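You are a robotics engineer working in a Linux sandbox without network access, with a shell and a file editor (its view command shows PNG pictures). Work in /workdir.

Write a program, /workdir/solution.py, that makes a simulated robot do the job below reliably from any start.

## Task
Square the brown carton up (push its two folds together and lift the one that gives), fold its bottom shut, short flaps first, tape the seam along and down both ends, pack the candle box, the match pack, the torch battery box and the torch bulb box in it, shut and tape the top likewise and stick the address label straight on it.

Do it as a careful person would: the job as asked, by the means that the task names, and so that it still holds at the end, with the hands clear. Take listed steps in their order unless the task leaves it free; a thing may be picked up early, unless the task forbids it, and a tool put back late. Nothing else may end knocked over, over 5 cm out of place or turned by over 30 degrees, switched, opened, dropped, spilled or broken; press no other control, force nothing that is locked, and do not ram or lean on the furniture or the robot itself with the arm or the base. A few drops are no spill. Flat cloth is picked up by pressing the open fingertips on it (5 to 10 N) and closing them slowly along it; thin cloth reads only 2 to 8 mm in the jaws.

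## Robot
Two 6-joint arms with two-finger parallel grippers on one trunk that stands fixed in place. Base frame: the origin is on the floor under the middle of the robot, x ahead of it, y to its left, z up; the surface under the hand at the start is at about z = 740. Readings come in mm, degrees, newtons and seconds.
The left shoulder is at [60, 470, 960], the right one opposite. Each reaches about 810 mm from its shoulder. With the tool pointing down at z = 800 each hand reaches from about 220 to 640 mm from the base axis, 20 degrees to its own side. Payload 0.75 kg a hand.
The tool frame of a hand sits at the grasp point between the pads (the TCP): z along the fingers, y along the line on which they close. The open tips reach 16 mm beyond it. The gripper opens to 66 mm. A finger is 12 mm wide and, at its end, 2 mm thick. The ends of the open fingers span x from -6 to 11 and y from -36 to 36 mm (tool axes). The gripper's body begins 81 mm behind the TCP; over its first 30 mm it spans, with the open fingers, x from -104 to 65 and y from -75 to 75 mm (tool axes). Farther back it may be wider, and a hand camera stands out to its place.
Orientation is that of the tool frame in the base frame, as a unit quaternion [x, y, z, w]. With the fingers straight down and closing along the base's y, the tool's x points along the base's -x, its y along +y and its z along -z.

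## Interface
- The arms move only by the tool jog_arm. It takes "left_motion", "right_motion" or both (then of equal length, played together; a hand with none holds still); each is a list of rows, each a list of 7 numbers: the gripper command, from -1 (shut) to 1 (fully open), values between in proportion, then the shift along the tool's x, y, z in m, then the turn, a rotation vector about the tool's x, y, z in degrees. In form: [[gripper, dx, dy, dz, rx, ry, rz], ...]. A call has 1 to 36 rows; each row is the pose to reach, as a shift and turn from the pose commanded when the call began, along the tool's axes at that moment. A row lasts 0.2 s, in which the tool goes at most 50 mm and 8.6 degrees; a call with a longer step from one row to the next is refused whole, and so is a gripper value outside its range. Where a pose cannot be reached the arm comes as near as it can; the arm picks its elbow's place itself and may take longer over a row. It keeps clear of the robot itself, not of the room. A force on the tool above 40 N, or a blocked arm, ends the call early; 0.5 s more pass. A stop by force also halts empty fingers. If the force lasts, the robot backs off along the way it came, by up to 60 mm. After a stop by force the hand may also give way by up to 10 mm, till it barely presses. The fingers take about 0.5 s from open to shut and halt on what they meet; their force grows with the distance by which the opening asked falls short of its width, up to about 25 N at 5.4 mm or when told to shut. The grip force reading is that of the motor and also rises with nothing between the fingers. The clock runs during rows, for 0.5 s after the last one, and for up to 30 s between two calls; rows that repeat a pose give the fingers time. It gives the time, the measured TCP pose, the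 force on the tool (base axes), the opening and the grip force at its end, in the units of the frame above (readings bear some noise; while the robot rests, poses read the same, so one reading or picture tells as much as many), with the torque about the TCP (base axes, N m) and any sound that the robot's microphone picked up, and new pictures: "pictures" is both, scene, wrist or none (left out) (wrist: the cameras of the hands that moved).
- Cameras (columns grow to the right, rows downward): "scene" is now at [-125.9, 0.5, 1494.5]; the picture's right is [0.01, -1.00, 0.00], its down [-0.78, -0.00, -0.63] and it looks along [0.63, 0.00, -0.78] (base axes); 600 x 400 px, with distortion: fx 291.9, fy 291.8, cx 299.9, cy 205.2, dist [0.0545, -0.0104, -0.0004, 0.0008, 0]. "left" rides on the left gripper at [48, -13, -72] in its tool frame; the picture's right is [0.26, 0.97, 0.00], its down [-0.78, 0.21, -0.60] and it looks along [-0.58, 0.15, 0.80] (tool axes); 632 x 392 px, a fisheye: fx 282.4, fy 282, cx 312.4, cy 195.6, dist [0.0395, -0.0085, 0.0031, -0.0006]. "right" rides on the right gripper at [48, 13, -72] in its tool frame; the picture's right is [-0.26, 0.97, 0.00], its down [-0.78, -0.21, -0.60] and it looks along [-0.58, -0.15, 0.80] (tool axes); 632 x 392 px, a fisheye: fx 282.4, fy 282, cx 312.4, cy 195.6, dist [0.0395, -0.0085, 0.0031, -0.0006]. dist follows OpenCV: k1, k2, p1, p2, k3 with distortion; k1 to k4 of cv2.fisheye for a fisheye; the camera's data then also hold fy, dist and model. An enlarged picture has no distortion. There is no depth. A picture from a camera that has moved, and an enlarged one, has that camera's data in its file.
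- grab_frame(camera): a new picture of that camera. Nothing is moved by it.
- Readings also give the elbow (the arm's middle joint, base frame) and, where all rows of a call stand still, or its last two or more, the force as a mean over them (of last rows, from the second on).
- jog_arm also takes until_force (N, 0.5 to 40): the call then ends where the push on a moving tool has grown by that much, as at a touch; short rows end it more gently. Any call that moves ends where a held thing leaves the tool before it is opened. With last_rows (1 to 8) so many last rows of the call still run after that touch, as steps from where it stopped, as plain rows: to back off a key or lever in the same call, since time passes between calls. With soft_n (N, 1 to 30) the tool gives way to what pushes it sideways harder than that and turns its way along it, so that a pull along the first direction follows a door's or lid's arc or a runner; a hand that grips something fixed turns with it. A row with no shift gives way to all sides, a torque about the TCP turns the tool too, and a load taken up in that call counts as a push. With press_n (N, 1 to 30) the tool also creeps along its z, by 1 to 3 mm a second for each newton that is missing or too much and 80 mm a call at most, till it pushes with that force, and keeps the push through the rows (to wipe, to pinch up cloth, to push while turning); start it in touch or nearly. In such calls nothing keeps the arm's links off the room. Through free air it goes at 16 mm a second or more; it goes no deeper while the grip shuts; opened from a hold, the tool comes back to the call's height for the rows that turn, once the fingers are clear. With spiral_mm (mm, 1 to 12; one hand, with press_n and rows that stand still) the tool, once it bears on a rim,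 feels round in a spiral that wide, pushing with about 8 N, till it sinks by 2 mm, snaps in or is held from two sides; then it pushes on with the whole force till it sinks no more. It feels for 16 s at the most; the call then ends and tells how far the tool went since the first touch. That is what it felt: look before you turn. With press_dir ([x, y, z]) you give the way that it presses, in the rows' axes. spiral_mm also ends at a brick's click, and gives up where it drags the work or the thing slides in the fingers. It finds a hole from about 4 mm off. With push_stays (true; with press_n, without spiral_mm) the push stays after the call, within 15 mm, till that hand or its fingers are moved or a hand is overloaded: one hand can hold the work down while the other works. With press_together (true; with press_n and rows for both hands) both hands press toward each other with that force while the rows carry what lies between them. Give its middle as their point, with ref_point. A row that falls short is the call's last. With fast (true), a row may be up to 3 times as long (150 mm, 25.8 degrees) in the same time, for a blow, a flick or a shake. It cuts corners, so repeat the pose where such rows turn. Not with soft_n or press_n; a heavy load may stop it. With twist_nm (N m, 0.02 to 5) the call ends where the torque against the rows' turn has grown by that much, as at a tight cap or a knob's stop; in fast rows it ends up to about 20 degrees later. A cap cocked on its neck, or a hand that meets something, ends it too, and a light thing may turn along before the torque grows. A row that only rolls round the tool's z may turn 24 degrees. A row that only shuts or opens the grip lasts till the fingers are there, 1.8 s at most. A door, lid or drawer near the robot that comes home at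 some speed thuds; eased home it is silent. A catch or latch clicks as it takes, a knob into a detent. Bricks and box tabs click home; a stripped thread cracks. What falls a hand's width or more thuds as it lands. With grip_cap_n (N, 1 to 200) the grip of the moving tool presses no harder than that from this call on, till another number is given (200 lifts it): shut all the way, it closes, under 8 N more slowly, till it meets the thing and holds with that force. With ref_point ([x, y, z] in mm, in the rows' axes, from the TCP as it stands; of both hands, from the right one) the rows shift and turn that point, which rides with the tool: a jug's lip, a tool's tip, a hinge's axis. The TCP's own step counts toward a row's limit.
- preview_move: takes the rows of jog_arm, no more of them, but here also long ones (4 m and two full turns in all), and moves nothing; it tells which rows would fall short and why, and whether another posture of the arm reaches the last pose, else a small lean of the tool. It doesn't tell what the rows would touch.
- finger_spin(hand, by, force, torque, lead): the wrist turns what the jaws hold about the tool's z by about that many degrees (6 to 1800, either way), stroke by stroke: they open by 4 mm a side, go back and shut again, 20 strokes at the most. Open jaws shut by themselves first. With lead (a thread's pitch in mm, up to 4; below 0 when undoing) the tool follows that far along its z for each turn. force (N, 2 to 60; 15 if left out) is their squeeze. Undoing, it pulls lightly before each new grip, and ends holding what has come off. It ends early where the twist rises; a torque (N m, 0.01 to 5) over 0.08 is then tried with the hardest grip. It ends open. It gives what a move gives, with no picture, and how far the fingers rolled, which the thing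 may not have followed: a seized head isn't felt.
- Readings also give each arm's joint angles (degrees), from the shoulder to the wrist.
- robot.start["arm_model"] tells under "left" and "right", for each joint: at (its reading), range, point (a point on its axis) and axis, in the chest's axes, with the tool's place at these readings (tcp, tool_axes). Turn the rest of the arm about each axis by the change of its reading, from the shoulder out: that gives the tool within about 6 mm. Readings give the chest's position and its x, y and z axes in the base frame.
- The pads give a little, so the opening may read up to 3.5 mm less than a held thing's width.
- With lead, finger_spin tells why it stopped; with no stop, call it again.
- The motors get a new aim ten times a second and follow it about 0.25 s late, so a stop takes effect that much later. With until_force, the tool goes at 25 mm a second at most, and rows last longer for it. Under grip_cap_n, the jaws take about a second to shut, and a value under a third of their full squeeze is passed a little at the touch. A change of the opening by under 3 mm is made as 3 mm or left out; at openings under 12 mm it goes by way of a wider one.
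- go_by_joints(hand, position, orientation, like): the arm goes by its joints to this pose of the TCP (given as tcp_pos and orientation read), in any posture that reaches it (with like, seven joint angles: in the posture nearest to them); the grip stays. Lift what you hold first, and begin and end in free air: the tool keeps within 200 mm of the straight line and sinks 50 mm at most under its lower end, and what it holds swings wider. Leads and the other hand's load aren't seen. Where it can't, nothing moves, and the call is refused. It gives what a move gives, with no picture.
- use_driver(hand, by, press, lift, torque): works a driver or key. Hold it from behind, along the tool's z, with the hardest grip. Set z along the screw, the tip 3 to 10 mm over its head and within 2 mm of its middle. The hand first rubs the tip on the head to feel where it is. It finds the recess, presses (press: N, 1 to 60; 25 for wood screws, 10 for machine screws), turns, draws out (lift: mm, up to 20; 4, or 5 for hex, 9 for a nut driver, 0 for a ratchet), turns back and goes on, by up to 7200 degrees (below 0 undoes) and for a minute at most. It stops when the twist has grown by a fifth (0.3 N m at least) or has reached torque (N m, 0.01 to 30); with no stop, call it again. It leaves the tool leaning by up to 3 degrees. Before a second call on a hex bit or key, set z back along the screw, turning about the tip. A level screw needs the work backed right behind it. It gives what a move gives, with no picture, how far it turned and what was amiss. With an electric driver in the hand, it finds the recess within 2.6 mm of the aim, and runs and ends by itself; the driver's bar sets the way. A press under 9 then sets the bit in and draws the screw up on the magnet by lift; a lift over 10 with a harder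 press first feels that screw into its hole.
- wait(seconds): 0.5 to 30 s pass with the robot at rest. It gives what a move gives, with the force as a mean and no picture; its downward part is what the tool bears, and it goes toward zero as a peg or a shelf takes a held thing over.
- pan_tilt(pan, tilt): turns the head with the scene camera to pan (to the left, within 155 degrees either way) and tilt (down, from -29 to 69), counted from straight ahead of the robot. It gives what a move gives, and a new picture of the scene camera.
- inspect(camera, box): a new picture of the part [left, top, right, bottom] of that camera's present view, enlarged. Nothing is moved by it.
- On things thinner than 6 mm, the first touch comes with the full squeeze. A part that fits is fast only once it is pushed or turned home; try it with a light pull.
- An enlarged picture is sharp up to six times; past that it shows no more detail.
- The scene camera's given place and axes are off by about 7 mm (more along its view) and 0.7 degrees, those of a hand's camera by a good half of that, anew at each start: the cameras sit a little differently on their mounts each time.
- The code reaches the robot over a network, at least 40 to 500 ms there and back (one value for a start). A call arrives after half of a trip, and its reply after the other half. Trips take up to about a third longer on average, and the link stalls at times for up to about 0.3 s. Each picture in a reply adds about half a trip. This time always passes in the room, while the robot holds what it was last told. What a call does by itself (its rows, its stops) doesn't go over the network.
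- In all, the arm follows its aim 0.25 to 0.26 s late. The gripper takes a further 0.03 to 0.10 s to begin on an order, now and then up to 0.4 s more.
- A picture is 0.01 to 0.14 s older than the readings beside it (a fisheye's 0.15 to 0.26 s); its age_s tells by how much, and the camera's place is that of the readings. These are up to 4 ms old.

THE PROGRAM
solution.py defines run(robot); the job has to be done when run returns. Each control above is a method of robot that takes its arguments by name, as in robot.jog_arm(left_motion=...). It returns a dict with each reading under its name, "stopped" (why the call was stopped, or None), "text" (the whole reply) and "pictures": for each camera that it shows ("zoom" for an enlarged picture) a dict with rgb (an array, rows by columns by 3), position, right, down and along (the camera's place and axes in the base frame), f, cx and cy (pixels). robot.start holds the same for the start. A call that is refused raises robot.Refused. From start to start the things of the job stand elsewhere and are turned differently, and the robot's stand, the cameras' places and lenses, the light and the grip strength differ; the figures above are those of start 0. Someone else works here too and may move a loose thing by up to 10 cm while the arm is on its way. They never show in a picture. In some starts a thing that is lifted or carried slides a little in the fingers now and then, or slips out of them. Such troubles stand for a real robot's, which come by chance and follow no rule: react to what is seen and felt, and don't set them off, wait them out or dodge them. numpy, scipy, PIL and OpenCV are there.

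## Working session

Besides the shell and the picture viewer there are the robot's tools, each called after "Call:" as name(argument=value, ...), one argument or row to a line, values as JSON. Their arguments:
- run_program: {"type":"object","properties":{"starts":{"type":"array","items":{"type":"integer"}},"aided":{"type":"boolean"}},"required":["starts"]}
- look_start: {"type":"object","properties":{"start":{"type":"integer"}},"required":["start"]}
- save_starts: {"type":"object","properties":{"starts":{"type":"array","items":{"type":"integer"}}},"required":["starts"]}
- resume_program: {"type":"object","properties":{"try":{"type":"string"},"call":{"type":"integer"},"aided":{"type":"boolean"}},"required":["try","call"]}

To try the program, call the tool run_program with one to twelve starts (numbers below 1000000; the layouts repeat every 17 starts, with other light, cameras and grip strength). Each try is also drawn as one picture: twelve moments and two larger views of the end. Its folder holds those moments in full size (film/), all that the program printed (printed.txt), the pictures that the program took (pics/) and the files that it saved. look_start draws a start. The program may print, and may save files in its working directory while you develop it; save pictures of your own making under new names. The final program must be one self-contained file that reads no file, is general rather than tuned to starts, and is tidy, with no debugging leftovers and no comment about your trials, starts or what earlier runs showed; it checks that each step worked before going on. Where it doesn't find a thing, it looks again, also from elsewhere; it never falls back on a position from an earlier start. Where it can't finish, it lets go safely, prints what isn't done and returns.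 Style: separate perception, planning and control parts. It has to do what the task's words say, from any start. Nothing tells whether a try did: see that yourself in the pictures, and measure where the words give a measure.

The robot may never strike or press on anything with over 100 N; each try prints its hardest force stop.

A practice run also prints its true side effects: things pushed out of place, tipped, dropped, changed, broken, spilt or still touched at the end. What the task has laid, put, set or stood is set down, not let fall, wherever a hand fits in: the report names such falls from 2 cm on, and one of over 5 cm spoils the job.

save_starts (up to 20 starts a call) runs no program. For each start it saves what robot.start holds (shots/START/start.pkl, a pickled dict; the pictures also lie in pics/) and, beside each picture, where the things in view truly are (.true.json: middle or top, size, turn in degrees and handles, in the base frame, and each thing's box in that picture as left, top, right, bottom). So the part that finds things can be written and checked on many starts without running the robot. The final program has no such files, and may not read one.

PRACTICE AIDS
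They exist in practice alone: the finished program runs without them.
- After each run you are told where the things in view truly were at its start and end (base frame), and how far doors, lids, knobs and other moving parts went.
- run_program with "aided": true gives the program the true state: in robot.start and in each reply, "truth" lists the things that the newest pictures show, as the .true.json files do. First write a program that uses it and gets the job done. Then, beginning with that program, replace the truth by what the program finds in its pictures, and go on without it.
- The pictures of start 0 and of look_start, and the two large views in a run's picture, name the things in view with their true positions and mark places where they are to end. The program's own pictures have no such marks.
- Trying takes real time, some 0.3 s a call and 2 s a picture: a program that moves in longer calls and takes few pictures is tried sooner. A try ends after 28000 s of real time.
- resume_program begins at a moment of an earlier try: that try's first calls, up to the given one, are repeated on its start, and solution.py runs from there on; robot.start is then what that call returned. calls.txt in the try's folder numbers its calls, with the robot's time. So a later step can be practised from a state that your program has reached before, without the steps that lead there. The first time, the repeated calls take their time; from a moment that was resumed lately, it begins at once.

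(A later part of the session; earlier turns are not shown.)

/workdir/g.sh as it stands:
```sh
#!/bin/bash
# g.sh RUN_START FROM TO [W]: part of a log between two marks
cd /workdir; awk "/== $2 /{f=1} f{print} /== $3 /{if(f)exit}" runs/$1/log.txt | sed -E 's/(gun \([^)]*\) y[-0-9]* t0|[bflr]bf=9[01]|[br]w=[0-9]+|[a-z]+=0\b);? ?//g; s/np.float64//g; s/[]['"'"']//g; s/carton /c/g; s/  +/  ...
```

```bash
cd /workdir && grep -n -A16 "def make_room_for_blank" src/*.py dev/*.py | cut -c1-170; grep -n "make_room" keep/v107.py; cat src/35_eyes.py; awk '/lean 5 l/{exit} /see (candle|torch|match)|took|set /' runs/108_start46/log.txt | cut -c1-120
```

```text
src/50_gun.py:74:def make_room_for_blank(job):
src/50_gun.py-75-    """Slides the gun aside, until it has been used for the last time, if the right hand would meet it at the fold."""
src/50_gun.py-76-    if room_at_fold(job.site.blank_place(job.carton, job.gun), job.gun) < 12:
src/50_gun.py-77-        home = job.gun
src/50_gun.py-78-        job.gun_aside = Y * min(-40, -630 - home.centre[1])
src/50_gun.py-79-        slide_gun(job, Frame(home.centre + job.gun_aside, home.yaw))
src/50_gun.py-80-
src/50_gun.py-81-
src/50_gun.py-82-def lay_gun(job):
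src/50_gun.py-83-    """Lays the gun down where it was taken from."""
src/50_gun.py-84-    control, arm = job.control, job.control.right
src/50_gun.py-85-    if not job.site.boxes:
src/50_gun.py-86-        job.gun, job.gun_aside = Frame(job.gun.centre - job.gun_aside, job.gun.yaw), np.zeros(3)
src/50_gun.py-87-    home = job.gun
src/50_gun.py-88-    if holds_gun(arm):
src/50_gun.py-89-        pose = gun_grasp(home, GunHold(*job.hold.values[:2]))
src/50_gun.py-90-        low, high = over_gun(pose)
1600:    make_room_for_blank(job)
2203:def make_room_for_blank(job):


# -------------------------------------------------------- perception: looking

HEAD_TURNS = (-12, 52), (12, 46), (-36, 46)     # pan and tilt: the usual one, and others to look again from
TABLE_TOP = np.array(list(product((215, 680), (-860, 400), (TABLE,))))

# x, y, z and tilt of poses in which the head camera sees the fingertips and every joint turns a good deal.
SHOWN = {'left': ((420, 260, 885, -130, 20, 0), (330, 240, 935, -113, 75, -45), (265, 150, 1050, -150, 55, 0),
                  (250, 170, 1060, -95, 70, 0), (390, -60, 900, -115, 30, 0), (250, -103, 916, -141, 40, 0),
                  (250, -200, 915, -107, 55, 0), (258, -190, 1050, -110, 75, 0)),
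         'right': ((420, -480, 896, 140, 30, 0), (390, -500, 912, 75, 40, 0), (240, -430, 1040, 85, 60, 0),
                   (266, -245, 1047, 150, 40, 0), (420, -250, 900, 120, 25, 0), (280, -142, 925, 90, 40, -45),
                   (259, 59, 902, 127, 40, 0), (250, -20, 1060, 120, 75, -45))}


class Eyes:
    """Finds things with the head camera."""

    def __init__(self, control):
        self.control, self.mount, self.white, self.table = control, np.zeros(6), np.ones(3), None
        self.turn(*HEAD_TURNS[0])
        self.white = self.look([TABLE_TOP], 0).colour_of_light()

    def turn(self, pan, tilt):
        self.wide = Camera(self.control.call('pan_tilt', pan=pan, tilt=tilt)['pictures']['scene'], self.mount)

    def look(self, bodies, margin):
        """An enlarged picture of these bodies with so many millimetres round them."""
        points = np.vstack(bodies)
        pixels, size = self.wide.project(points), vec(600, 400)
        extent = np.ptp(pixels, axis=0) + 2 * margin * self.wide.pixels_per_mm(points.mean(axis=0))
        half = size / 2 * np.clip((extent / size).max(), 1 / 6, 1)
        middle = np.clip((pixels.min(axis=0) + pixels.max(axis=0)) / 2, half, size - half)
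        box = [int(round(x)) for x in (*(middle - half), *(middle + half))]
        return View(self.control.robot.inspect(camera='scene', box=box)['pictures']['zoom'], self.mount, self.white, self.table)

    def look_by_hand(self, arm):
        """The middle of a hand camera's view, placed by where the hand truly is."""
        picture = dict(self.control.robot.inspect(camera=arm.side, box=[121, 50, 511, 310])['pictures']['zoom'])
        R = arm.pose[1] @ arm.reading[1].T
        picture['position'] = arm.pose[0] + R @ (picture['position'] - arm.reading[0])
        picture.update({axis: R @ picture[axis] for axis in ('right', 'down', 'along')})
        return View(picture, np.zeros(6), View(picture, np.zeros(6), np.ones(3)).colour_of_light())

    def calibrate(self):
        """Shows the camera each hand in a number of poses, so that arms and camera come to agree."""
        arms, sightings = (self.control.left, self.control.right), []
        for arm in arms:
            for shown in SHOWN[arm.side]:
                path = [(*pose, 1) for pose in arm.swing((vec(*shown[:3]), tilt(*shown[3:])))]
                self.control.go({arm: path}, speed=45, turn=8, pause=1)
                view = self.look(finger_ends(arm.pose), 50)
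                sightings += [(view, arm.side, arm.q, *tip) for tip in find_fingertips(view, arm.pose).items()]
            self.control.park(arm)
        self.mount, offsets, misses = solve_calibration(sightings)
        self.wide.place(self.mount)
        log('calibration', len(misses), np.median(misses).round(2), misses.max().round(1), self.mount, offsets['left'], offsets['right'])
        for arm in arms:
            if sum(miss < 2.5 for miss, sighting in zip(misses, sightings) if sighting[1] == arm.side) < 7:
                raise Failed(f'the {arm.side} fingertips were not seen well enough')
            arm.correct(offsets[arm.side])

    def table_top(self):
        """The outline of the table, as far as it is seen."""
        view = self.look([TABLE_TOP], 0)
        top = cv2.morphologyEx(np.uint8(view.table() & (view.light > .6)), cv2.MORPH_OPEN, np.ones((5, 5)))
        _, parts, sizes, _ = cv2.connectedComponentsWithStats(top)
        large = (sizes[parts, cv2.CC_STAT_AREA] > top.sum() / 10) & (top > 0)
        self.table = np.float32(view.on_level(cv2.convexHull(cv2.findNonZero(np.uint8(large)))[:, 0], 0)[:, :2])
        return self.table

    def check(self, model, expected):
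        """The numbers of a thing that should be about as expected but may have been moved; None if it is not seen."""
        view = self.look(model.shape(expected), 45)
        values = measure(view, model, [vec(*expected), *search(view, model, expected, (0, -8, 8))[:1]])
        return self.around(model, expected, 150, range(-40, 41, 10)) if values is None else values

    def around(self, model, values, margin, turns):
        values = search(self.look(model.shape(values), margin), model, values, turns)[0]
        view = self.look(model.shape(values), 45)
        return measure(view, model, search(view, model, values, turns)[:3])

    def find(self, model, expected=None, busy=()):
        """Finds a thing: where it is expected, then all over the table with the head turned and
        the hands that are not busy aside."""
        values = None if expected is None else self.check(model, expected)
        start = model.usual if expected is None else expected
        turns = range(-model.period // 2, model.period // 2, 10)
        for index, head in enumerate(HEAD_TURNS):
            if values is not None:
                break
            self.control.park(*[arm for arm in (self.control.right, self.control.left) if arm not in busy])
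            if index:
                self.turn(*head)
            values = self.around(model, search(self.look([TABLE_TOP], 0), model, start, turns)[0], 90, turns)
            if index:
                self.turn(*HEAD_TURNS[0])
        if values is None:
            raise Failed(f'the {model.name} was not found')
        values[2] = start[2] + wrap(values[2] - start[2], model.period)
        return values
   #48 see candle box (417,75,-68) q0.99 0.01 | (418,69,758) 112.0 t0
   #51 see torch bulb box (560,91,-9) q1.00 0.04 | (561,84,757) -10.0 t0
   #54 see match pack (391,354,-43) q0.97 0.00 | (393,349,755) 137.0 t0
   #57 see torch battery box (330,173,-23) q0.99 0.01 | (331,168,755) 157.0 t0
   #59 see torch battery box (377,189,-22) q0.83 0.00 | (384,185,755) 158.0 t0
```

```bash
cd /workdir && for f in $(grep -l "lean 9 " runs/*/log.txt); do echo $f; grep -B2 -A1 -m2 "lean 9 " $f | cut -c1-120; done | head -50
```

```text
runs/105_start18/log.txt
   #94 see torch bulb box (570,67,-10) q0.97 0.04 | (573,69,757) 169.0 t0
      press 8 7.2 (573,68,773) (2,0,7) (-4,2,8)
#105 lean 9 l p(570,70,788) e(0,0,0) F(12,-10,11) w0.0
   #108 see torch bulb box (551,56,-7) q1.00 0.08 | (549,58,760) 176.0 t90
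runs/106_start18/log.txt
   #87 see torch bulb box (570,67,-10) q0.97 0.05 | (573,69,757) 169.0 t0
      press 8 6.3 (575,73,772) (1,-1,6) (-10,7,9)
#98 lean 9 l p(572,76,788) e(0,0,0) F(9,-6,11) w0.0
   #101 see torch bulb box (547,18,-10) q0.98 0.05 | (550,20,757) 170.0 t0
runs/108_start45/log.txt
   #96 see torch bulb box (630,12,-65) q0.98 0.05 | (641,12,757) 116.0 t0
      press 9 6.2 (638,15,773) (2,-3,8) (-10,8,8)
#108 lean 9 l p(630,21,785) e(0,0,0) F(-2,2,10) w0.0
   #111 see torch bulb box (630,12,-65) q1.00 0.05 | (641,12,757) 116.0 t0
   #113 see torch bulb box (630,12,-65) q1.00 0.07 | (641,12,757) 116.0 t0
      press 8 6.1 (639,15,773) (3,-2,7) (-10,8,7)
#125 lean 9 l p(632,21,785) e(1,-1,-1) F(-10,8,11) w0.0
   #128 see torch bulb box (630,12,-66) q1.00 0.05 | (641,12,757) 116.0 t0
runs/108_start52/log.txt
   #88 see torch bulb box (570,68,-10) q0.95 0.06 | (573,69,757) 169.0 t0
      press 8 7.6 (576,75,773) (2,1,7) (-11,8,10)
#99 lean 9 l p(573,77,788) e(0,0,0) F(4,-4,10) w0.0
   #102 see torch bulb box (547,18,-9) q1.00 0.05 | (550,19,757) 170.0 t0
```

```bash
cd /workdir
grep -B26 -A8 "^OOPS" runs/108_start46/log.txt | sed -E 's/np.float64//g; s/\| b[bt]?[fw].*carton/| carton/' | cut -c1-130; sed -n 1,73p src/50_gun.py;  sed -n 88,151p src/50_gun.py
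```

```text
   #417 see tape gun (510,-552,-18) q0.88 0.02 | (505,-557,769) -18.0 t0
   #421 see tape gun (510,-552,-18) q0.50 0.02 | (505,-557,769) -18.0 t0
[  -9.2   17.8  135.4 -158.3   16.3  -14.3]
#424 gun r p(469,-558,767) e(2,-1,1) F(-6,2,3) w21.8
  !#425 None ['right hand out of reach, approached as far as the arm can: row 5 (row 5: joint 4 at its end (1 is at the shoulder);
   #428 see tape gun (512,-552,-16) q0.48 0.02 | (508,-558,769) -15.0 t0
   #430 see tape gun (512,-552,-16) q0.50 0.02 | (508,-558,769) -15.0 t0
[ -10.7   18.1  134.8 -166.8   15.2   -8.5]
#434 gun r p(472,-561,766) e(2,-2,0) F(-6,0,6) w22.0
  !#435 None ['right hand out of reach, approached as far as the arm can: row 4 (row 4: joint 4 at its end (1 is at the shoulder);
   #438 see tape gun (512,-553,-17) q0.54 0.02 | (508,-559,769) -16.0 t0
   #440 see tape gun (512,-553,-17) q0.51 0.02 | (508,-559,769) -16.0 t0
[ -10.2   18.1  134.9 -162.9   15.7  -10.5]
#443 gun r p(472,-559,765) e(2,0,-1) F(-8,2,5) w21.8
  !#444 None ['right hand out of reach, approached as far as the arm can: row 4 (row 4: joint 4 at its end (1 is at the shoulder);
   #447 see tape gun (513,-552,-18) q0.41 0.02 | (508,-558,769) -17.0 t0
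   #449 see tape gun (512,-552,-18) q0.56 0.03 | (508,-558,769) -17.0 t0
[  -9.5   18.   134.8 -159.2   15.6  -13.5]
#452 gun r p(471,-557,765) e(1,1,-1) F(-5,2,3) w21.8
  !#453 None ['right hand out of reach, approached as far as the arm can: row 5 (row 5: joint 4 at its end (1 is at the shoulder);
   #456 see tape gun (512,-550,-16) q0.56 0.02 | (507,-556,769) -16.0 t0
   #458 see tape gun (512,-550,-16) q0.51 0.02 | (507,-556,769) -16.0 t0
[  -9.8   18.   134.9 -162.2   15.2  -11.8]
#461 gun r p(473,-555,767) e(3,2,1) F(-5,2,4) w21.8
  !#462 None ['right hand out of reach, approached as far as the arm can: row 4 (row 4: joint 4 at its end (1 is at the shoulder);
   #465 see tape gun (512,-549,-17) q0.52 0.02 | (508,-555,769) -16.0 t0
OOPS #465 the tape gun did not get to its place < slide_gun:2229 < lay_gun:2253 < shut_and_tape:2308 < attempt:2446
   #466 [oops] bbf=90; btf=0; bw=92; carton (294,-252,871) y-43 t90; fbf=90; ftf=0; gun (508,-555,769) y-16 t0; rbf=92; rw=87
   #470 see carton (356,-190,-43,2,88,88,90,90,1) q0.96 0.01 | carton (294,-252,871) y-43 t90; fbf=90; ftf=0; lbf=90; gun (508,-55
   #473 see tape gun (512,-549,-17) q0.48 0.03 | (508,-555,769) -16.0 t0
[  -9.6   18.4  134.9 -162.4   15.9  -11.2]
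#477 gun r p(473,-557,767) e(3,-2,1) F(-5,0,4) w21.8
#480 gun r p(544,-367,1144) e(2,-7,1) F(-13,0,-10) w21.8
[ -2.8   7.6  77.2  42.4  69.8 -51.2]
   #481 see carton (356,-190,-43,2,88,88,90,90,1) q0.96 0.01 | carton (294,-252,871) y-43 t90; fbf=90; lbf=90; gun (550,-381,1104)


def gun_grasp(gun, hold):
    """The right hand on the lying gun, turned a little where its wrist would come to its end."""
    poses = [hold.on_table(gun)]
    poses += [turned(poses[0], poses[0][0], rot(Z, turn)) for turn in (2, -2, 4, -4, 6, -6, 8, -8, 11, -11)]
    return max(poses, key=lambda pose: min(4, *(margin(postures('right', shifted(pose, Z * up))[0]) for up in (0, 55))))


def over_gun(pose):
    """Joint angles from just above the lying gun to high above it; the wrist never stretches out between them."""
    low, high, hanging = (postures('right', pose)[0] for pose in (shifted(pose, Z * 55), shifted(pose, Z * 280), PARKED['right']))
    return low, np.r_[high[:3], low[3:] + .3 * (hanging - low)[3:]]


def holds_gun(arm):
    return arm.grip == -1 and 17 < arm.width < 28


def grip_gun(job):
    """Closes the right jaws on the gun's handle unless it has been moved meanwhile; returns whether they hold it."""
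    control, arm, before = job.control, job.control.right, job.gun
    job.hold = GunHold()
    pose = gun_grasp(before, job.hold)
    low, high = over_gun(pose)
    way = arm.by_joints(low) if abs(arm.q - low).max() < 30 else arm.by_joints(high, low)
    control.go({arm: [(*pose, .5) for pose in way]}, speed=30, turn=8)
    job.gun = job.see(GunModel(), before, [control.left])
    if control.is_parked(arm) or not job.gun.is_near(before, 12, 8):
        return False
    pose = job.hold.on_table(job.gun)[0], pose[1]
    control.reach({arm: [shifted(pose, Z * 45)]}, within=1.5, speed=15); log(arm.q)
    if not control.move({arm: [pose]}, speed=8, free=False) and arm.error()[2] < 6:
        control.grip(arm, -1, 5, grip_cap_n=FULL_GRIP); arms('gun', arm)
    if not holds_gun(arm):
        release_gun(job)
    return holds_gun(arm)


def release_gun(job):
    job.control.grip(job.control.right, .6)
    job.control.lift_off(job.control.right, Z * 55)


def take_gun(job):
    control, arm = job.control, job.control.right
    for _ in range(5):
        if grip_gun(job):
            _, high = over_gun(arm.goal)
            control.shift(arm, Z * 55, speed=10)
            if holds_gun(arm):
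                control.move({arm: arm.by_joints(high, postures('right', Taping(job).hanging())[0])}, speed=20, turn=5); arms('gun', arm); log(arm.q)
            if holds_gun(arm):
                return
            control.grip(arm, .6)
            control.park(arm)
            job.gun = job.see(GunModel(), job.gun, [control.left])
    raise Failed('the tape gun could not be picked up')


def slide_gun(job, place):
    """Slides the lying gun to a place unless it is there, and parks the hand."""
    control, arm = job.control, job.control.right
    for _ in range(5):
        if job.gun.is_near(place, 16, 13):
            return control.park(arm)
        if grip_gun(job):
            control.move({arm: [shifted(gun_grasp(place, job.hold), Z * 2)]}, speed=5, turn=2, free=False, pause=2)
            release_gun(job)
            job.gun = job.see(GunModel(), place, [control.left])
    raise Failed('the tape gun did not get to its place')


    if holds_gun(arm):
        pose = gun_grasp(home, GunHold(*job.hold.values[:2]))
        low, high = over_gun(pose)
        control.move({arm: arm.by_joints(high, low)}, speed=20, turn=5)
        control.move({arm: [shifted(pose, Z * 2)]}, speed=5, free=False, pause=2); arms('laid', arm)
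        release_gun(job)
    job.gun = job.see(GunModel(), home, [control.left])
    slide_gun(job, home)


def lay_strip(job):
    """The left fingers hold both long flaps down, and make way once the tape holds them."""
    control, left = job.control, job.control.left
    if not job.taped and not left.push:
        raise Failed('the long flaps have come open')
    if not holds_gun(control.right):
        take_gun(job)
    if job.taped:
        carton = job.see_standing(held=True)
        hold_down(job, by_tip(carton.at(-55, 0, job.height + 2), tilt(carton.yaw - 20, 52)), 14)
    job.see_standing(held=True)
    taping = Taping(job)
    control.lean(left, 18)
    try:
        taping.up_right_wall(); peek(taping.top, 60)
        taping.along_top(min(-25, (left.point() - taping.top) @ taping.way - 80), 6, 0); peek(taping.top, 60)
        job.taped = True
        control.lift_off(left, Z * 50 + taping.way * 30)
        beside = holding_down(job, 5, 54, -47)
        control.go({left: [(*pose, -1) for pose in left.swing(shifted(beside, vec(-5, 130, 50)))]})
        taping.along_top(40, 0, -5)
        hold_down(job, beside, 16)
        taping.along_top(100, -5, -10); peek(taping.top, 60)
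        taping.down_left_wall(); peek(taping.top, 60)
    finally:
        taping.lift()
        if job.taped:
            let_go(job)
        taping.go_back()
    job.see_standing(held=True)
    bare = job.bare_share()
    job.taped = bare < .9
    if bare > .06 or job.bare_share('left') > .3:
        raise Failed('the tape has gaps')


def check_right_wall(job):
    control, arm, R = job.control, job.control.right, tilt(job.carton.yaw + 170, 20)
    pose = by_tip(job.carton.at(HALF_LONG, 0, job.height - 25), R, HAND_CAMERA + 220 * HAND_CAMERA_AXIS)
    control.travel(arm, pose, TABLE + job.height + 120, 1)
    bare = job.bare_share('right')
    control.park(arm)
    if bare > .3:
        raise Failed('the tape does not go down the right wall')


def shut_and_tape(job):
    if not job.taped:
        close_long_flaps(job); mark('close_long_flaps' + ('' if job.site.boxes else '2'), job)
    try:
        attempt(job, lay_strip, withdraw=False)
    finally:
        lay_gun(job)
    check_right_wall(job)
```

```bash
cd /workdir && for d in 108_start46 105_start29; do echo $d; grep -E "see tape gun|#[0-9]+ (gun|laid) |^\[.*\]$|!#" runs/$d/log.txt | grep -v "^\[[ 0-9.-]\{10,22\}\]" | awk '!/^\[/ || NF>=6' | sed -E 's/np.float64//g; s/right hand out of reach, approached as far as the arm can//' | cut -c1-150 | awk 'NR<=12 || NR>36' | head -32; done
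```

```text
108_start46
   #41 see tape gun (512,-527,-3) q0.78 0.03 | (508,-533,769) -2.0 t0
  !#210 stopped in row 2 (right hand): the held thing left the tool; the commanded pose is now the measured one []
  !#212 stopped in row 2 (right hand): the held thing left the tool; the commanded pose is now the measured one []
  !#243 stopped in row 3 (right hand): the held thing left the tool; the commanded pose is now the measured one []
  !#245 stopped in row 3 (right hand): the held thing left the tool; the commanded pose is now the measured one []
  !#247 stopped in row 2 (right hand): the held thing left the tool; the commanded pose is now the measured one []
   #319 see tape gun (513,-527,-3) q0.70 0.03 | (508,-533,769) -2.0 t0
[-13.3  18.1 134.7 154.1  15.9  17.7]
#324 gun r p(475,-545,767) e(2,-2,1) F(-6,0,4) w21.8
#327 gun r p(540,-364,1146) e(0,-2,3) F(-12,0,-11) w21.8
[ -3.2   7.4  77.8  44.5  70.6 -52.3]
   #331 see tape gun (-179,-4,44) q0.94 0.07 | (566,-398,1011) 132.0 t92
[  -9.8   18.   134.9 -162.2   15.2  -11.8]
#461 gun r p(473,-555,767) e(3,2,1) F(-5,2,4) w21.8
  !#462 None [': row 4 (row 4: joint 4 at its end (1 is at the shoulder); short by 10.0 mm and 4.0']
   #465 see tape gun (512,-549,-17) q0.52 0.02 | (508,-555,769) -16.0 t0
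   #473 see tape gun (512,-549,-17) q0.48 0.03 | (508,-555,769) -16.0 t0
[  -9.6   18.4  134.9 -162.4   15.9  -11.2]
#477 gun r p(473,-557,767) e(3,-2,1) F(-5,0,4) w21.8
#480 gun r p(544,-367,1144) e(2,-7,1) F(-13,0,-10) w21.8
[ -2.8   7.6  77.2  42.4  69.8 -51.2]
   #501 see tape gun (-180,-4,47) q0.93 0.07 | (567,-392,1012) 128.0 t94
#585 laid r p(475,-555,772) e(4,1,5) F(-6,2,4) w21.6
   #588 see tape gun (515,-552,-20) q0.51 0.02 | (510,-557,769) -20.0 t0
  !#836 stopped in row 2 (right hand): the held thing left the tool; the commanded pose is now the measured one []
   #919 see tape gun (515,-552,-21) q0.42 0.03 | (510,-557,769) -20.0 t0
[  -7.6   18.6  134.1 -148.1   16.7  -21.3]
#922 gun r p(473,-555,766) e(1,0,0) F(-5,2,4) w21.8
#925 gun r p(535,-372,1141) e(0,-4,-3) F(-11,1,-11) w21.8
[ -3.2   5.7  80.2  41.7  69.3 -50.2]
   #930 see tape gun (-181,-4,43) q0.93 0.07 | (557,-404,931) 133.0 t91
#1011 laid r p(476,-556,770) e(5,-1,3) F(-6,0,4) w21.8
105_start29
   #41 see tape gun (512,-528,-3) q0.81 0.03 | (508,-533,769) -2.0 t0
  !#252 stopped in row 2 (right hand): the held thing left the tool; the commanded pose is now the measured one []
  !#253 stopped in row 1 (right hand): the held thing left the tool; the commanded pose is now the measured one []
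  !#285 stopped in row 2 (right hand): the held thing left the tool; the commanded pose is now the measured one []
  !#287 stopped in row 2 (right hand): the held thing left the tool; the commanded pose is now the measured one []
   #362 see tape gun (512,-529,-2) q0.81 0.02 | (508,-533,769) -2.0 t0
[-13.9  18.2 134.3 151.7  15.8  19.9]
#367 gun r p(474,-547,766) e(0,0,0) F(-4,1,3) w21.8
#370 gun r p(543,-359,1147) e(-2,-3,4) F(-12,0,-10) w21.8
[ -2.7   8.2  76.8  45.   71.  -52.5]
   #374 see tape gun (-182,-5,52) q0.86 0.09 | (571,-383,1011) 120.0 t99
#453 laid r p(476,-545,768) e(5,2,2) F(-6,1,4) w21.8
```

```bash
cd /workdir && cat src/42_flaps.py
```

```text
# ------------------------------------------------------------- steps: flaps

# Stations of the fingertips as they push a flap: its angle, how far up it and how far off its outer face.
SHORT_FOLD = (20, 68, 5), (40, 66, 5), (60, 60, 5), (80, 52, 5), (100, 50, 5), (114, 48, 5), (85, 48, 10), (50, 50, 60)
LONG_FOLD = (10, 68, 6), (25, 66, 6), (40, 62, 6), (55, 58, 6), (70, 55, 6), (88, 52, 6)
FLARE = (0, 54, -7), (-16, 54, -7), (-31, 54, -7), (-45, 54, -7), (-58, 54, -6), (-70, 54, -5), (-78, 54, -5), (-42, 54, -15)


class Push:
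    """How a hand pushes a flap: its axes by the flap's angle, and its place along the crease."""

    def __init__(self, job, arm, side, axes, aside=0, grip=-1):
        self.job, self.arm, self.side, self.axes, self.aside, self.grip = job, arm, side, axes, aside, grip
        self.tip = TIP + Y * 16.5 * (grip + 1)
        self.moment = 230 if WALLS[side][0] else 330        # N mm with which the flap resists

    def pose(self, angle, radius, off):
        crease, out, along = self.job.carton.crease(self.side, self.job.height)
        return by_tip(on_flap(crease + self.aside * along, out, angle, radius, off), self.axes(angle), self.tip)

    def way(self, angle, radius, off):
        """The way in which the fingertips push at a station; shorter while the crease is still elastic."""
        out = self.job.carton.crease(self.side, 0)[1]
        bent = np.interp(angle - self.job.flaps[self.side], (-60, -10, 20), (-1, -.4, 1)) * (abs(off) < 8)
        return -(out * cos(angle) + Z * sin(angle)) * bent

    def reaction(self, angle, radius, off):
        """The force with which the other hand backs the carton. It eases off early: pushed back while
        it is pressed down, the carton would fold under the flap that it stands on."""
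        out = self.job.carton.crease(self.side, 0)[1]
        return -out * (.8 * self.way(angle, radius, off) @ out * self.moment / radius + .6 * (angle > 60))


class Fork(Push):
    """A hand that has a flap between its jaws and turns with it; it leans along the crease."""

    def __init__(self, job, arm, side, lean=0, aside=0):
        def axes(angle):
            _, out, along = job.carton.crease(side, 0)
            return rot(np.cross(out, Z), 1.1 * angle) @ tilt(azimuth(along), lean)

        super().__init__(job, arm, side, axes, aside)
        self.grip = .5

    def pose(self, angle, radius, off=0):
        return super().pose(angle, radius, 0)


def come_to_flaps(job, stations):
    """The hands come over their stations, {push: station}, look again and go down to them."""
    control = job.control

    def over(push):
        return raised(push.arm.side, push.pose(*stations[push]), job.travel_height)

    for _ in range(4):
        before = job.carton
        for push in stations:
            control.travel(push.arm, over(push), job.travel_height, push.grip)
        if job.see_standing().is_near(before, 15, 8):
            break
    for push in stations:
        if control.is_parked(push.arm):
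            control.travel(push.arm, over(push), job.travel_height)
    control.reach({push.arm: [over(push), push.pose(*station)] for push, station in stations.items()}, speed=15)


def pinch_flap(job, fork, radius):
    control, arm = job.control, fork.arm
    for _ in range(3):
        come_to_flaps(job, {fork: (job.flaps[fork.side], 100, 0)})
        control.move({arm: [fork.pose(job.flaps[fork.side], radius, 0)]}, speed=10, free=False)
        if control.pinch(arm):
            return
        control.grip(arm, fork.grip)
    raise Failed(f'the {fork.side} flap was missed')


def align(job, mm=18, degrees=6):
    """Brings the open carton back to the work place by an upright flap, if it has strayed."""
    control, arm, work = job.control, job.control.right, job.site.work
    sides = [side for side in ('right', 'near', 'left') if abs(job.flaps[side]) < 15]
    for _ in range(3):
        if job.carton.is_near(work, mm, degrees) or not sides:
            return
        control.park(control.left)
        fork = Fork(job, arm, sides[0])
        pinch_flap(job, fork, 51)
        job.carton = Frame(work.centre, work.yaw + np.clip(work.yaw - job.carton.yaw, -2, 2), job.carton.skew)
        control.go({arm: [fork.pose(job.flaps[fork.side], 51)]}, speed=8, turn=2, free=False, pause=1)
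        control.grip(arm, .3)
        control.lift_off(arm, Z * 80)
        job.see_standing()


def require_in_place(job):
    if not job.carton.is_near(job.site.work, 38, 10):
        raise Failed('the carton has strayed from the work place')


def push_flaps(job, pushes, stations, backing=None):
    """Takes hands through stations, pushing harder until they keep up; another arm may back the carton meanwhile."""
    for station in stations:
        poses = {push.arm: push.pose(*station) for push in pushes}
        for _ in range(4):
            for push in pushes:
                push.arm.push = push.way(*station) * push.moment / station[1], push.tip
            if backing:
                backing.push = pushes[0].reaction(*station), TIP
            job.control.track(poses, backing, speed=8); log('  ', ii(station), [round(p.moment) for p in pushes], [(ii(job.carton.local(a.pose[0]) - job.carton.local(p[0])), round(a.force[2])) for a, p in (poses | ({backing: backing.goal} if backing else {})).items()], tnow())
            misses = [poses[push.arm][0] - push.arm.pose[0] for push in pushes]
            slid = backing.error() * (1, 1, 0) if backing else 0
            lags = [(miss + slid) @ push.way(*station) for push, miss in zip(pushes, misses)]
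            for push, lag in zip(pushes, lags):
                push.moment = np.clip(push.moment + 8 * lag, 170, 640 if backing else 520)
            if max(lags) < 6:
                break
        if max(lags) > 18 or max(abs(miss[2]) for miss in misses) > 26:
            raise Failed(f'the {pushes[np.argmax(lags)].side} flap does not give')


def lock_tube(job):
    """A push on a flap would shear the open tube flat. Bent inward in the jaws, the first flap holds it square."""
    control, arm = job.control, job.control.right
    fork = Fork(job, arm, 'right')
    pinch_flap(job, fork, 51)
    control.go({arm: [shifted(fork.pose(angle, 51, 0), Z * -angle / 15) for angle in (10, 20, 30, 44, 44, 44, 30, 20)]},
               turn=4, free=False)
    control.grip(arm, .3)
    control.go({arm: [fork.pose(20, 115, 0)]})
    job.flaps['right'] = 20


def straddling(job, side, height, width, outside):
    """The right hand with a short wall between its fingers, the outer one so far outside it."""
    crease, out, along = job.carton.crease(side, job.height)
    point = crease + out * (outside - width / 2) + 28 * along + height * Z
    return *by_tip(point, tilt(job.carton.yaw + 90, 25)), width / 33 - 1


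@contextmanager
def creasing(job, side):
    """The right jaws take a wall and its half-folded flap between them and close; once they leave, the flap stays level."""
    control, arm = job.control, job.control.right
    arm.push = -4 * Z, TIP
    control.go({arm: [straddling(job, side, 0, 66, 17), straddling(job, side, -12, 66, 15), straddling(job, side, -30, 66, 6)]},
               speed=6, free=False); arms('crease', arm)
    if arm.error()[2] > 12:
        raise Failed(f'the fingers did not get round the {side} wall')
    for width in (40, 27, 21):
        control.move({arm: [straddling(job, side, -30, width, 2)]}, speed=8, free=False, pause=1)
    arms('crease', arm); peek(job.carton.at(0, 0, job.height), 60)
    job.flaps[side] = 88
    try:
        yield
    finally:
        arm.push = None
        control.move({arm: [straddling(job, side, -30, 60, 6)]}, free=False, pause=2)
        control.move({arm: [straddling(job, side, 110, 66, 8)]}, speed=15, free=False)


def straddle(job, side):
    control, arm = job.control, job.control.right
    control.travel(arm, straddling(job, side, 110, 66, 15), job.travel_height, 1)
    job.see_standing(held=True)
    control.reach({arm: [straddling(job, side, height, 66, 15) for height in (110, 45)]}, speed=15)


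def left_push(job):
    lean = 46 if job.flaps['near'] > -20 else 25     # the hand must pass over upright long flaps
    return Push(job, job.control.left, 'left', lambda _: tilt(min(job.carton.yaw, job.site.work.yaw + 4), lean, 180), 22)


def fold_right_flap(job):
    """The left fingers keep the carton from sliding."""
    control, left, backstop = job.control, job.control.left, left_push(job)
    push = Push(job, control.right, 'right', lambda _: tilt(job.carton.yaw + 90, 25), 28, grip=1)
    come_to_flaps(job, {push: (min(job.flaps['right'], 10), 68, 30), backstop: (0, 68, 30)})
    control.go({left: [backstop.pose(0, 28, 14), backstop.pose(4, 28, 5)]}, speed=10, free=False)
    push_flaps(job, [push], SHORT_FOLD[:4], backing=left)
    control.go({left: [backstop.pose(0, 68, 40)]})
    job.see_standing(held=True, right=80)


def fold_left_flap(job):
    """The right jaws keep the carton from sliding."""
    control, push = job.control, left_push(job)
    job.see_standing(held=True)
    require_in_place(job)
    job.flaps['left'] = 0
    if control.is_parked(push.arm):
        control.travel(push.arm, push.pose(0, 68, 40), job.travel_height, -1)
    control.reach({push.arm: [push.pose(0, 68, 20)]})
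    push_flaps(job, [push], SHORT_FOLD)
    job.flaps['left'] = 70
    control.park(push.arm)
    job.see_standing(held=True)


def fold_short_flaps(job):
    align(job)
    if job.flaps['left'] < 60:
        if job.flaps['right'] < 84:
            fold_right_flap(job)
        else:
            straddle(job, 'right')
        with creasing(job, 'right'):
            fold_left_flap(job)
    straddle(job, 'left')
    with creasing(job, 'left'):
        if job.control.right.width > 27:
            raise Failed('the left flap met something inside the carton')


def close_long_flaps(job):
    """The left jaws keep the carton at the work place by its far flap while the right hand folds the near one.
    Then the left fingers fold the far flap, spread over the seam and hold both."""
    control, left, right = job.control, job.control.left, job.control.right
    fork = Fork(job, left, 'far', 46 if job.site.boxes else 30, -46)
    first = Push(job, right, 'near', lambda angle: tilt(job.carton.yaw + 90, np.interp(angle, (-40, 25), (10, 35)), -90), 8)
    second = Push(job, left, 'far', lambda _: tilt(job.carton.yaw - 20, 52), -35)
    align(job, 35, 10)
    control.park(right)
    pinch_flap(job, fork, 56)
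    sag = min(0, left.error()[2])
    control.go({left: [fork.pose(job.flaps['far'] * share, 56) for share in (.75, .5, .25, 0)]}, turn=4, free=False)
    job.carton = job.site.work
    control.reach({left: [fork.pose(0, 55 + sag)]}, speed=6, turn=2)
    job.flaps['far'], flared = 0, job.flaps['near']
    control.travel(right, first.pose(flared, 68, 40), job.travel_height, -1)
    job.see_standing(held=True)
    push_flaps(job, [first], [(angle, 68, 6) for angle in np.arange(flared - 5, 0, 18)] + [*LONG_FOLD], backing=left)
    control.press(right, 12)
    control.grip(left, 1)
    control.go({left: [fork.pose(0, 105, 0), (*second.pose(0, 105, 50), -1), second.pose(0, 64, 50)]}, speed=15)
    job.see_standing(held=True, near=90)
    push_flaps(job, [second], [(-10, 68, 6), *LONG_FOLD])
    control.press(left, 5); arms('pressed', left, right); log(job.carton.local(left.point()), job.carton.local(right.point()))
    carton, R = job.see_standing(held=True, far=90), second.axes(90)
    across = R[:, 1] * np.sign(R[:, 1] @ carton.e2)
    middle = left.point() - across * carton.local(left.point())[1] / (across @ carton.e2)
    left.push = -4 * Z, TIP
    control.go({left: [(*by_tip(middle, rot(np.cross(across, Z), -8) @ R), .5)]}, speed=5, free=False, pause=3)
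    control.go({left: [by_tip(middle, R)]}, free=False)
    control.press(left, 14); arms('hold', left); log(job.carton.local(left.point()))
    control.lift_off(right, Z * 80 - carton.e2 * 20)
    control.park(right)
    job.see_standing(held=True)


def bend_out(job):
    """Bends both long top flaps outward at once. The left jaws turn with theirs at first, and then open
    and push it on with one finger, so that the hand stays above what stands on the table."""
    control, left, right = job.control, job.control.left, job.control.right
    fork = Fork(job, left, 'far', 41, -25)
    finger = Push(job, left, 'far', lambda _: fork.axes(-45), -25)
    finger.tip = TIP - 12 * Y
    push = Push(job, right, 'near', lambda _: tilt(job.carton.yaw + 90, 25), -22)
    control.park(right)
    pinch_flap(job, fork, 54)
    require_in_place(job)
    control.go({left: [fork.pose(0, 54)]}, turn=4, free=False)
    control.travel(right, push.pose(0, 54, -35), job.travel_height, -1)
    push_flaps(job, [push, fork], FLARE[:4])
    try:
        control.go({left: [(*finger.pose(-45, 54, -3), 24 / 33 - 1)]}, speed=4, free=False)
        push_flaps(job, [push, finger], FLARE[4:])
    finally:
        job.flaps.update(near=-38, far=-38)
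    control.go({right: [push.pose(-30, 100, -25), push.pose(-20, 150, -25)],
                left: [(*fork.pose(-40, 105), .3), fork.pose(-10, 140)]}, speed=15)
    control.park(left)


def flare(job):
    """Opens the top so far that a hand fits between the long flaps."""
    for _ in range(3):
        align(job)
        if max(job.flaps['near'], job.flaps['far']) < -24:
            return
        bend_out(job)
        job.see_standing()
    raise Failed('the top flaps did not stay open')
```

```bash
cd /workdir && ./g.sh 108_start58 pack xx 150 | head -64 | sed -E 's/\| [^c]*c\([-0-9,]*\) y[-0-9]* t[0-9]*;/|/' | cut -c1-120
```

```text
== pack @606
 #610 see c(356,-185,-46,-2,-5,-3,-40,-40,0) q0.94 0.01 | ftf=-38; lbf=89; lw=87; rbf=89; 
 (20,68,5) 230 ((2,-2,-1), -2), ((2,2,1), 2) btf=-38 c(415,-130,792) y-48 t90 ftf=-38 lbf=89 ltf=5 lw=87 rbf=89 rtf=22
 (40,66,5) 223 ((6,-2,1), 0), ((2,2,1), 2) btf=-38 c(415,-130,792) y-48 t90 ftf=-38 lbf=89 ltf=5 lw=87 rbf=89 rtf=38
 (60,60,5) 248 ((-2,0,-1), 7), ((3,1,1), 2) btf=-38 c(415,-130,792) y-48 t90 ftf=-38 lbf=89 ltf=5 lw=87 rbf=89 rtf=64
 (80,52,5) 222 ((-7,1,0), 6), ((1,1,-1), 0) c(415,-130,792) y-48 t90 ftf=-38 lbf=89 lw=87 rbf=89 rtf=82
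 #622 see c(357,-188,-48,-2,-5,80,-40,-42,0) q0.94 0.01 | ftf=-38; ltf=1; lw=87; rbf=89; rtf=82; 
#623 crease r p(435,-241,826) e(1,-2,0) F(2,0,6) w65.8
#626 crease r p(445,-253,822) e(-2,0,-3) F(-7,-2,4) w20.4
 #627 see c(356,-187,-48,-2,-5,88,-40,-42,0) q0.94 0.01 | ftf=-38; ltf=1; lw=87; rbf=89; rtf=155; 
 !#628 stopped in row 1 (right hand): the held thing left the tool; the commanded pose is now the measured one 
 (20,68,5) 230 ((1,1,0), 0) c(422,-136,793) y-49 t90 ftf=-37 ltf=15 lw=87 rbf=89 rtf=154
 (40,66,5) 221 ((-1,-3,1), -2) c(422,-136,793) y-49 t90 ftf=-37 ltf=33 lw=87 rbf=89 rtf=154
 (60,60,5) 233 ((2,-2,6), 4) c(422,-136,793) y-49 t90 ftf=-37 lbf=89 ltf=50 lw=87 rbf=89 rtf=154
 (80,52,5) 266 ((1,0,1), 8) c(421,-134,793) y-49 t90 ftf=-37 lbf=89 ltf=77 lw=87 rbf=89 rtf=154
 (100,50,5) 269 ((-2,1,-4), 8) c(420,-131,793) y-49 t90 ftf=-37 lbf=89 ltf=109 lw=87 rbf=89 rtf=155
 (114,48,5) 233 ((-1,1,-3), 6) c(420,-131,793) y-49 t90 ftf=-37 lbf=89 ltf=124 lw=87 rbf=89 rtf=155
 (85,48,10) 212 ((2,2,1), -6) c(420,-131,793) y-49 t90 ftf=-37 lbf=89 ltf=75 lw=87 rbf=89 rtf=155
 (50,50,60) 212 ((0,0,-2), -2) c(420,-131,793) y-49 t90 ftf=-37 ltf=63 lw=87 rbf=89 rtf=155
 #651 see c(360,-188,-49,-2,70,88,-40,-41,0) q0.94 0.01 | ftf=-37; ltf=63; rbf=89; rtf=155; 
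 #655 see c(360,-188,-49,-2,70,88,-40,-41,0) q1.00 0.01 | ftf=-37; lbf=89; ltf=63; lw=87; rtf=94
#658 crease r p(320,-103,826) e(1,0,0) F(1,2,6) w66.0
#661 crease r p(309,-92,824) e(2,-3,-1) F(-4,-8,4) w21.2
== fold_short_flaps2 @663
 settle left (3,4,9,-5,-3,0)
 #667 see c(362,-192,-49,-2,88,88,-40,-41,0) q0.95 0.01 | ftf=-37; lbf=89; ltf=80; lw=87; rtf=94; 
#672 pinch l p(424,-66,897) e(1,0,0) F(1,1,2) w2.4
 #679 see c(360,-189,-42,-1,88,88,-41,0,0) q0.99 0.01 | lbf=89; ltf=79; lw=87; rtf=94
 (-45,68,6) 330 ((1,-2,-1), 0), ((1,2,3), 4) btf=-34 c(412,-126,792) y-42 t90 lbf=89 ltf=79 lw=87 rtf=94
 (-27,68,6) 327 ((0,3,2), -5), ((1,1,3), 10) btf=-19 c(412,-127,792) y-42 t90 lbf=89 ltf=79 lw=87 rtf=94
 (-9,68,6) 309 ((1,2,0), -1), ((1,0,4), 6) btf=-6 c(411,-127,792) y-42 t90 lbf=89 ltf=79 lw=87 rtf=94
 (10,68,6) 291 ((1,-2,-1), 4), ((1,-1,4), 4) btf=8 c(411,-127,792) y-42 t90 lbf=89 ltf=79 lw=87 rtf=94
 (25,66,6) 297 ((0,-1,1), 5), ((1,-1,4), 4) btf=23 c(411,-127,792) y-42 t90 ltf=79 lw=87 rtf=94
 (40,62,6) 301 ((3,-1,6), 18), ((3,6,4), 8) btf=30 c(417,-124,792) y-42 t90 ltf=80 lw=87 rtf=94
 (40,62,6) 371 ((3,3,4), 22), ((3,6,4), 9) btf=33 c(417,-124,792) y-41 t90 ltf=81 lw=87 rtf=94
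 !#694 stopped in row 3 (right hand): the force on the tool passed its limit at 41 N (the readings are from after the 
OOPS #694 a move was cut short: stopped in row 3 (right hand): force at 41 N (the readings are from after the stop); the
 #695 oops btf=36; c(418,-124,792) y-42 t90; ltf=82; lw=87; rtf=94; 
 #702 see c(385,-167,-42,-1,88,88,-25,-14,0) q0.77 0.04 | rbf=89; rtf=94; 
 settle left (3,7,2,-6,2,7)
 #705 see c(385,-167,-42,-2,88,88,-13,-14,0) q0.81 0.02 | ftf=-11; lbf=89; ltf=79; lw=87; rtf=94; 
#708 pinch l p(410,-58,912) e(0,-1,-1) F(1,-1,3) w2.4
 #715 see c(361,-190,-42,-1,88,88,4,-2,0) q1.00 0.02 | lbf=89; ltf=79; lw=87; rtf=94
 (-18,68,6) 330 ((1,-4,-5), -1), ((0,3,2), 0) btf=4 c(414,-125,792) y-42 t90 lbf=89 ltf=79 lw=87 rtf=94
 (0,68,6) 294 ((1,2,0), 3), ((0,3,2), 3) btf=4 c(414,-125,792) y-42 t90 lbf=89 ltf=79 lw=87 rtf=94
 (10,68,6) 292 ((-1,2,0), 4), ((0,2,2), 7) btf=10 c(413,-126,792) y-42 t90 lbf=89 ltf=79 lw=87 rtf=94
 (25,66,6) 293 ((-1,1,0), 5), ((-1,-1,2), 5) btf=25 c(411,-127,792) y-41 t90 ltf=79 lw=87 rtf=94
 (40,62,6) 282 ((2,0,7), 19), ((1,5,2), 6) btf=30 c(416,-123,792) y-40 t90 ltf=80 lw=87 rtf=94
 (40,62,6) 346 ((2,2,5), 24), ((1,5,2), 5) btf=33 c(416,-123,792) y-40 t90 ltf=81 lw=87 rtf=94
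 !#728 stopped in row 3 (right hand): the force on the tool passed its limit at 42 N (the readings are from after the 
OOPS #728 a move was cut short: stopped in row 3 (right hand): force at 42 N (the readings are from after the stop); the
 #729 oops btf=36; c(418,-121,792) y-40 t90; ltf=82; lw=87; rtf=94; 
 #736 see c(386,-164,-41,-2,88,88,5,-14,0) q0.92 0.01 | rbf=89; rtf=94; 
 #738 see c(386,-164,-41,-2,88,88,5,-14,0) q0.92 0.01 | ftf=-11; ltf=79; lw=87; rbf=89; rtf=94; 
#741 pinch r p(342,-226,912) e(1,0,1) F(1,1,4) w2.4
 #745 see c(358,-189,-47,-2,88,88,4,-14,0) q0.98 0.01 | ftf=-11; ltf=79; lw=87; rbf=89; rtf=94; 
 settle left (2,9,-2,-6,5,11)
 #749 see c(358,-190,-47,-2,88,88,4,-14,0) q0.97 0.01 | ftf=-11; lbf=89; ltf=79; lw=87; rtf=94; 
#752 pinch l p(391,-81,910) e(-1,0,-3) F(-4,8,2) w2.4
 #756 see c(356,-191,-45,-1,88,88,4,-2,0) q1.00 0.01 | lbf=89; ltf=79; lw=87; rtf=94
 (-1,68,6) 330 ((1,0,-2), -2), ((1,1,1), 1) btf=4 c(412,-130,792) y-44 t90 lbf=89 ltf=79 lw=87 rtf=94
 (10,68,6) 328 ((1,2,0), 5), ((0,-3,2), 6) btf=9 c(410,-131,792) y-43 t90 lbf=89 ltf=79 lw=87 rtf=94
 (25,66,6) 317 ((0,1,0), 5), ((-1,-5,1), 4) btf=25 c(408,-132,792) y-42 t90 ltf=79 lw=87 rtf=94
 (40,62,6) 275 ((2,2,7), 15), ((2,3,1), 2) btf=30 c(416,-127,792) y-42 t90 ltf=80 lw=87 rtf=94
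```

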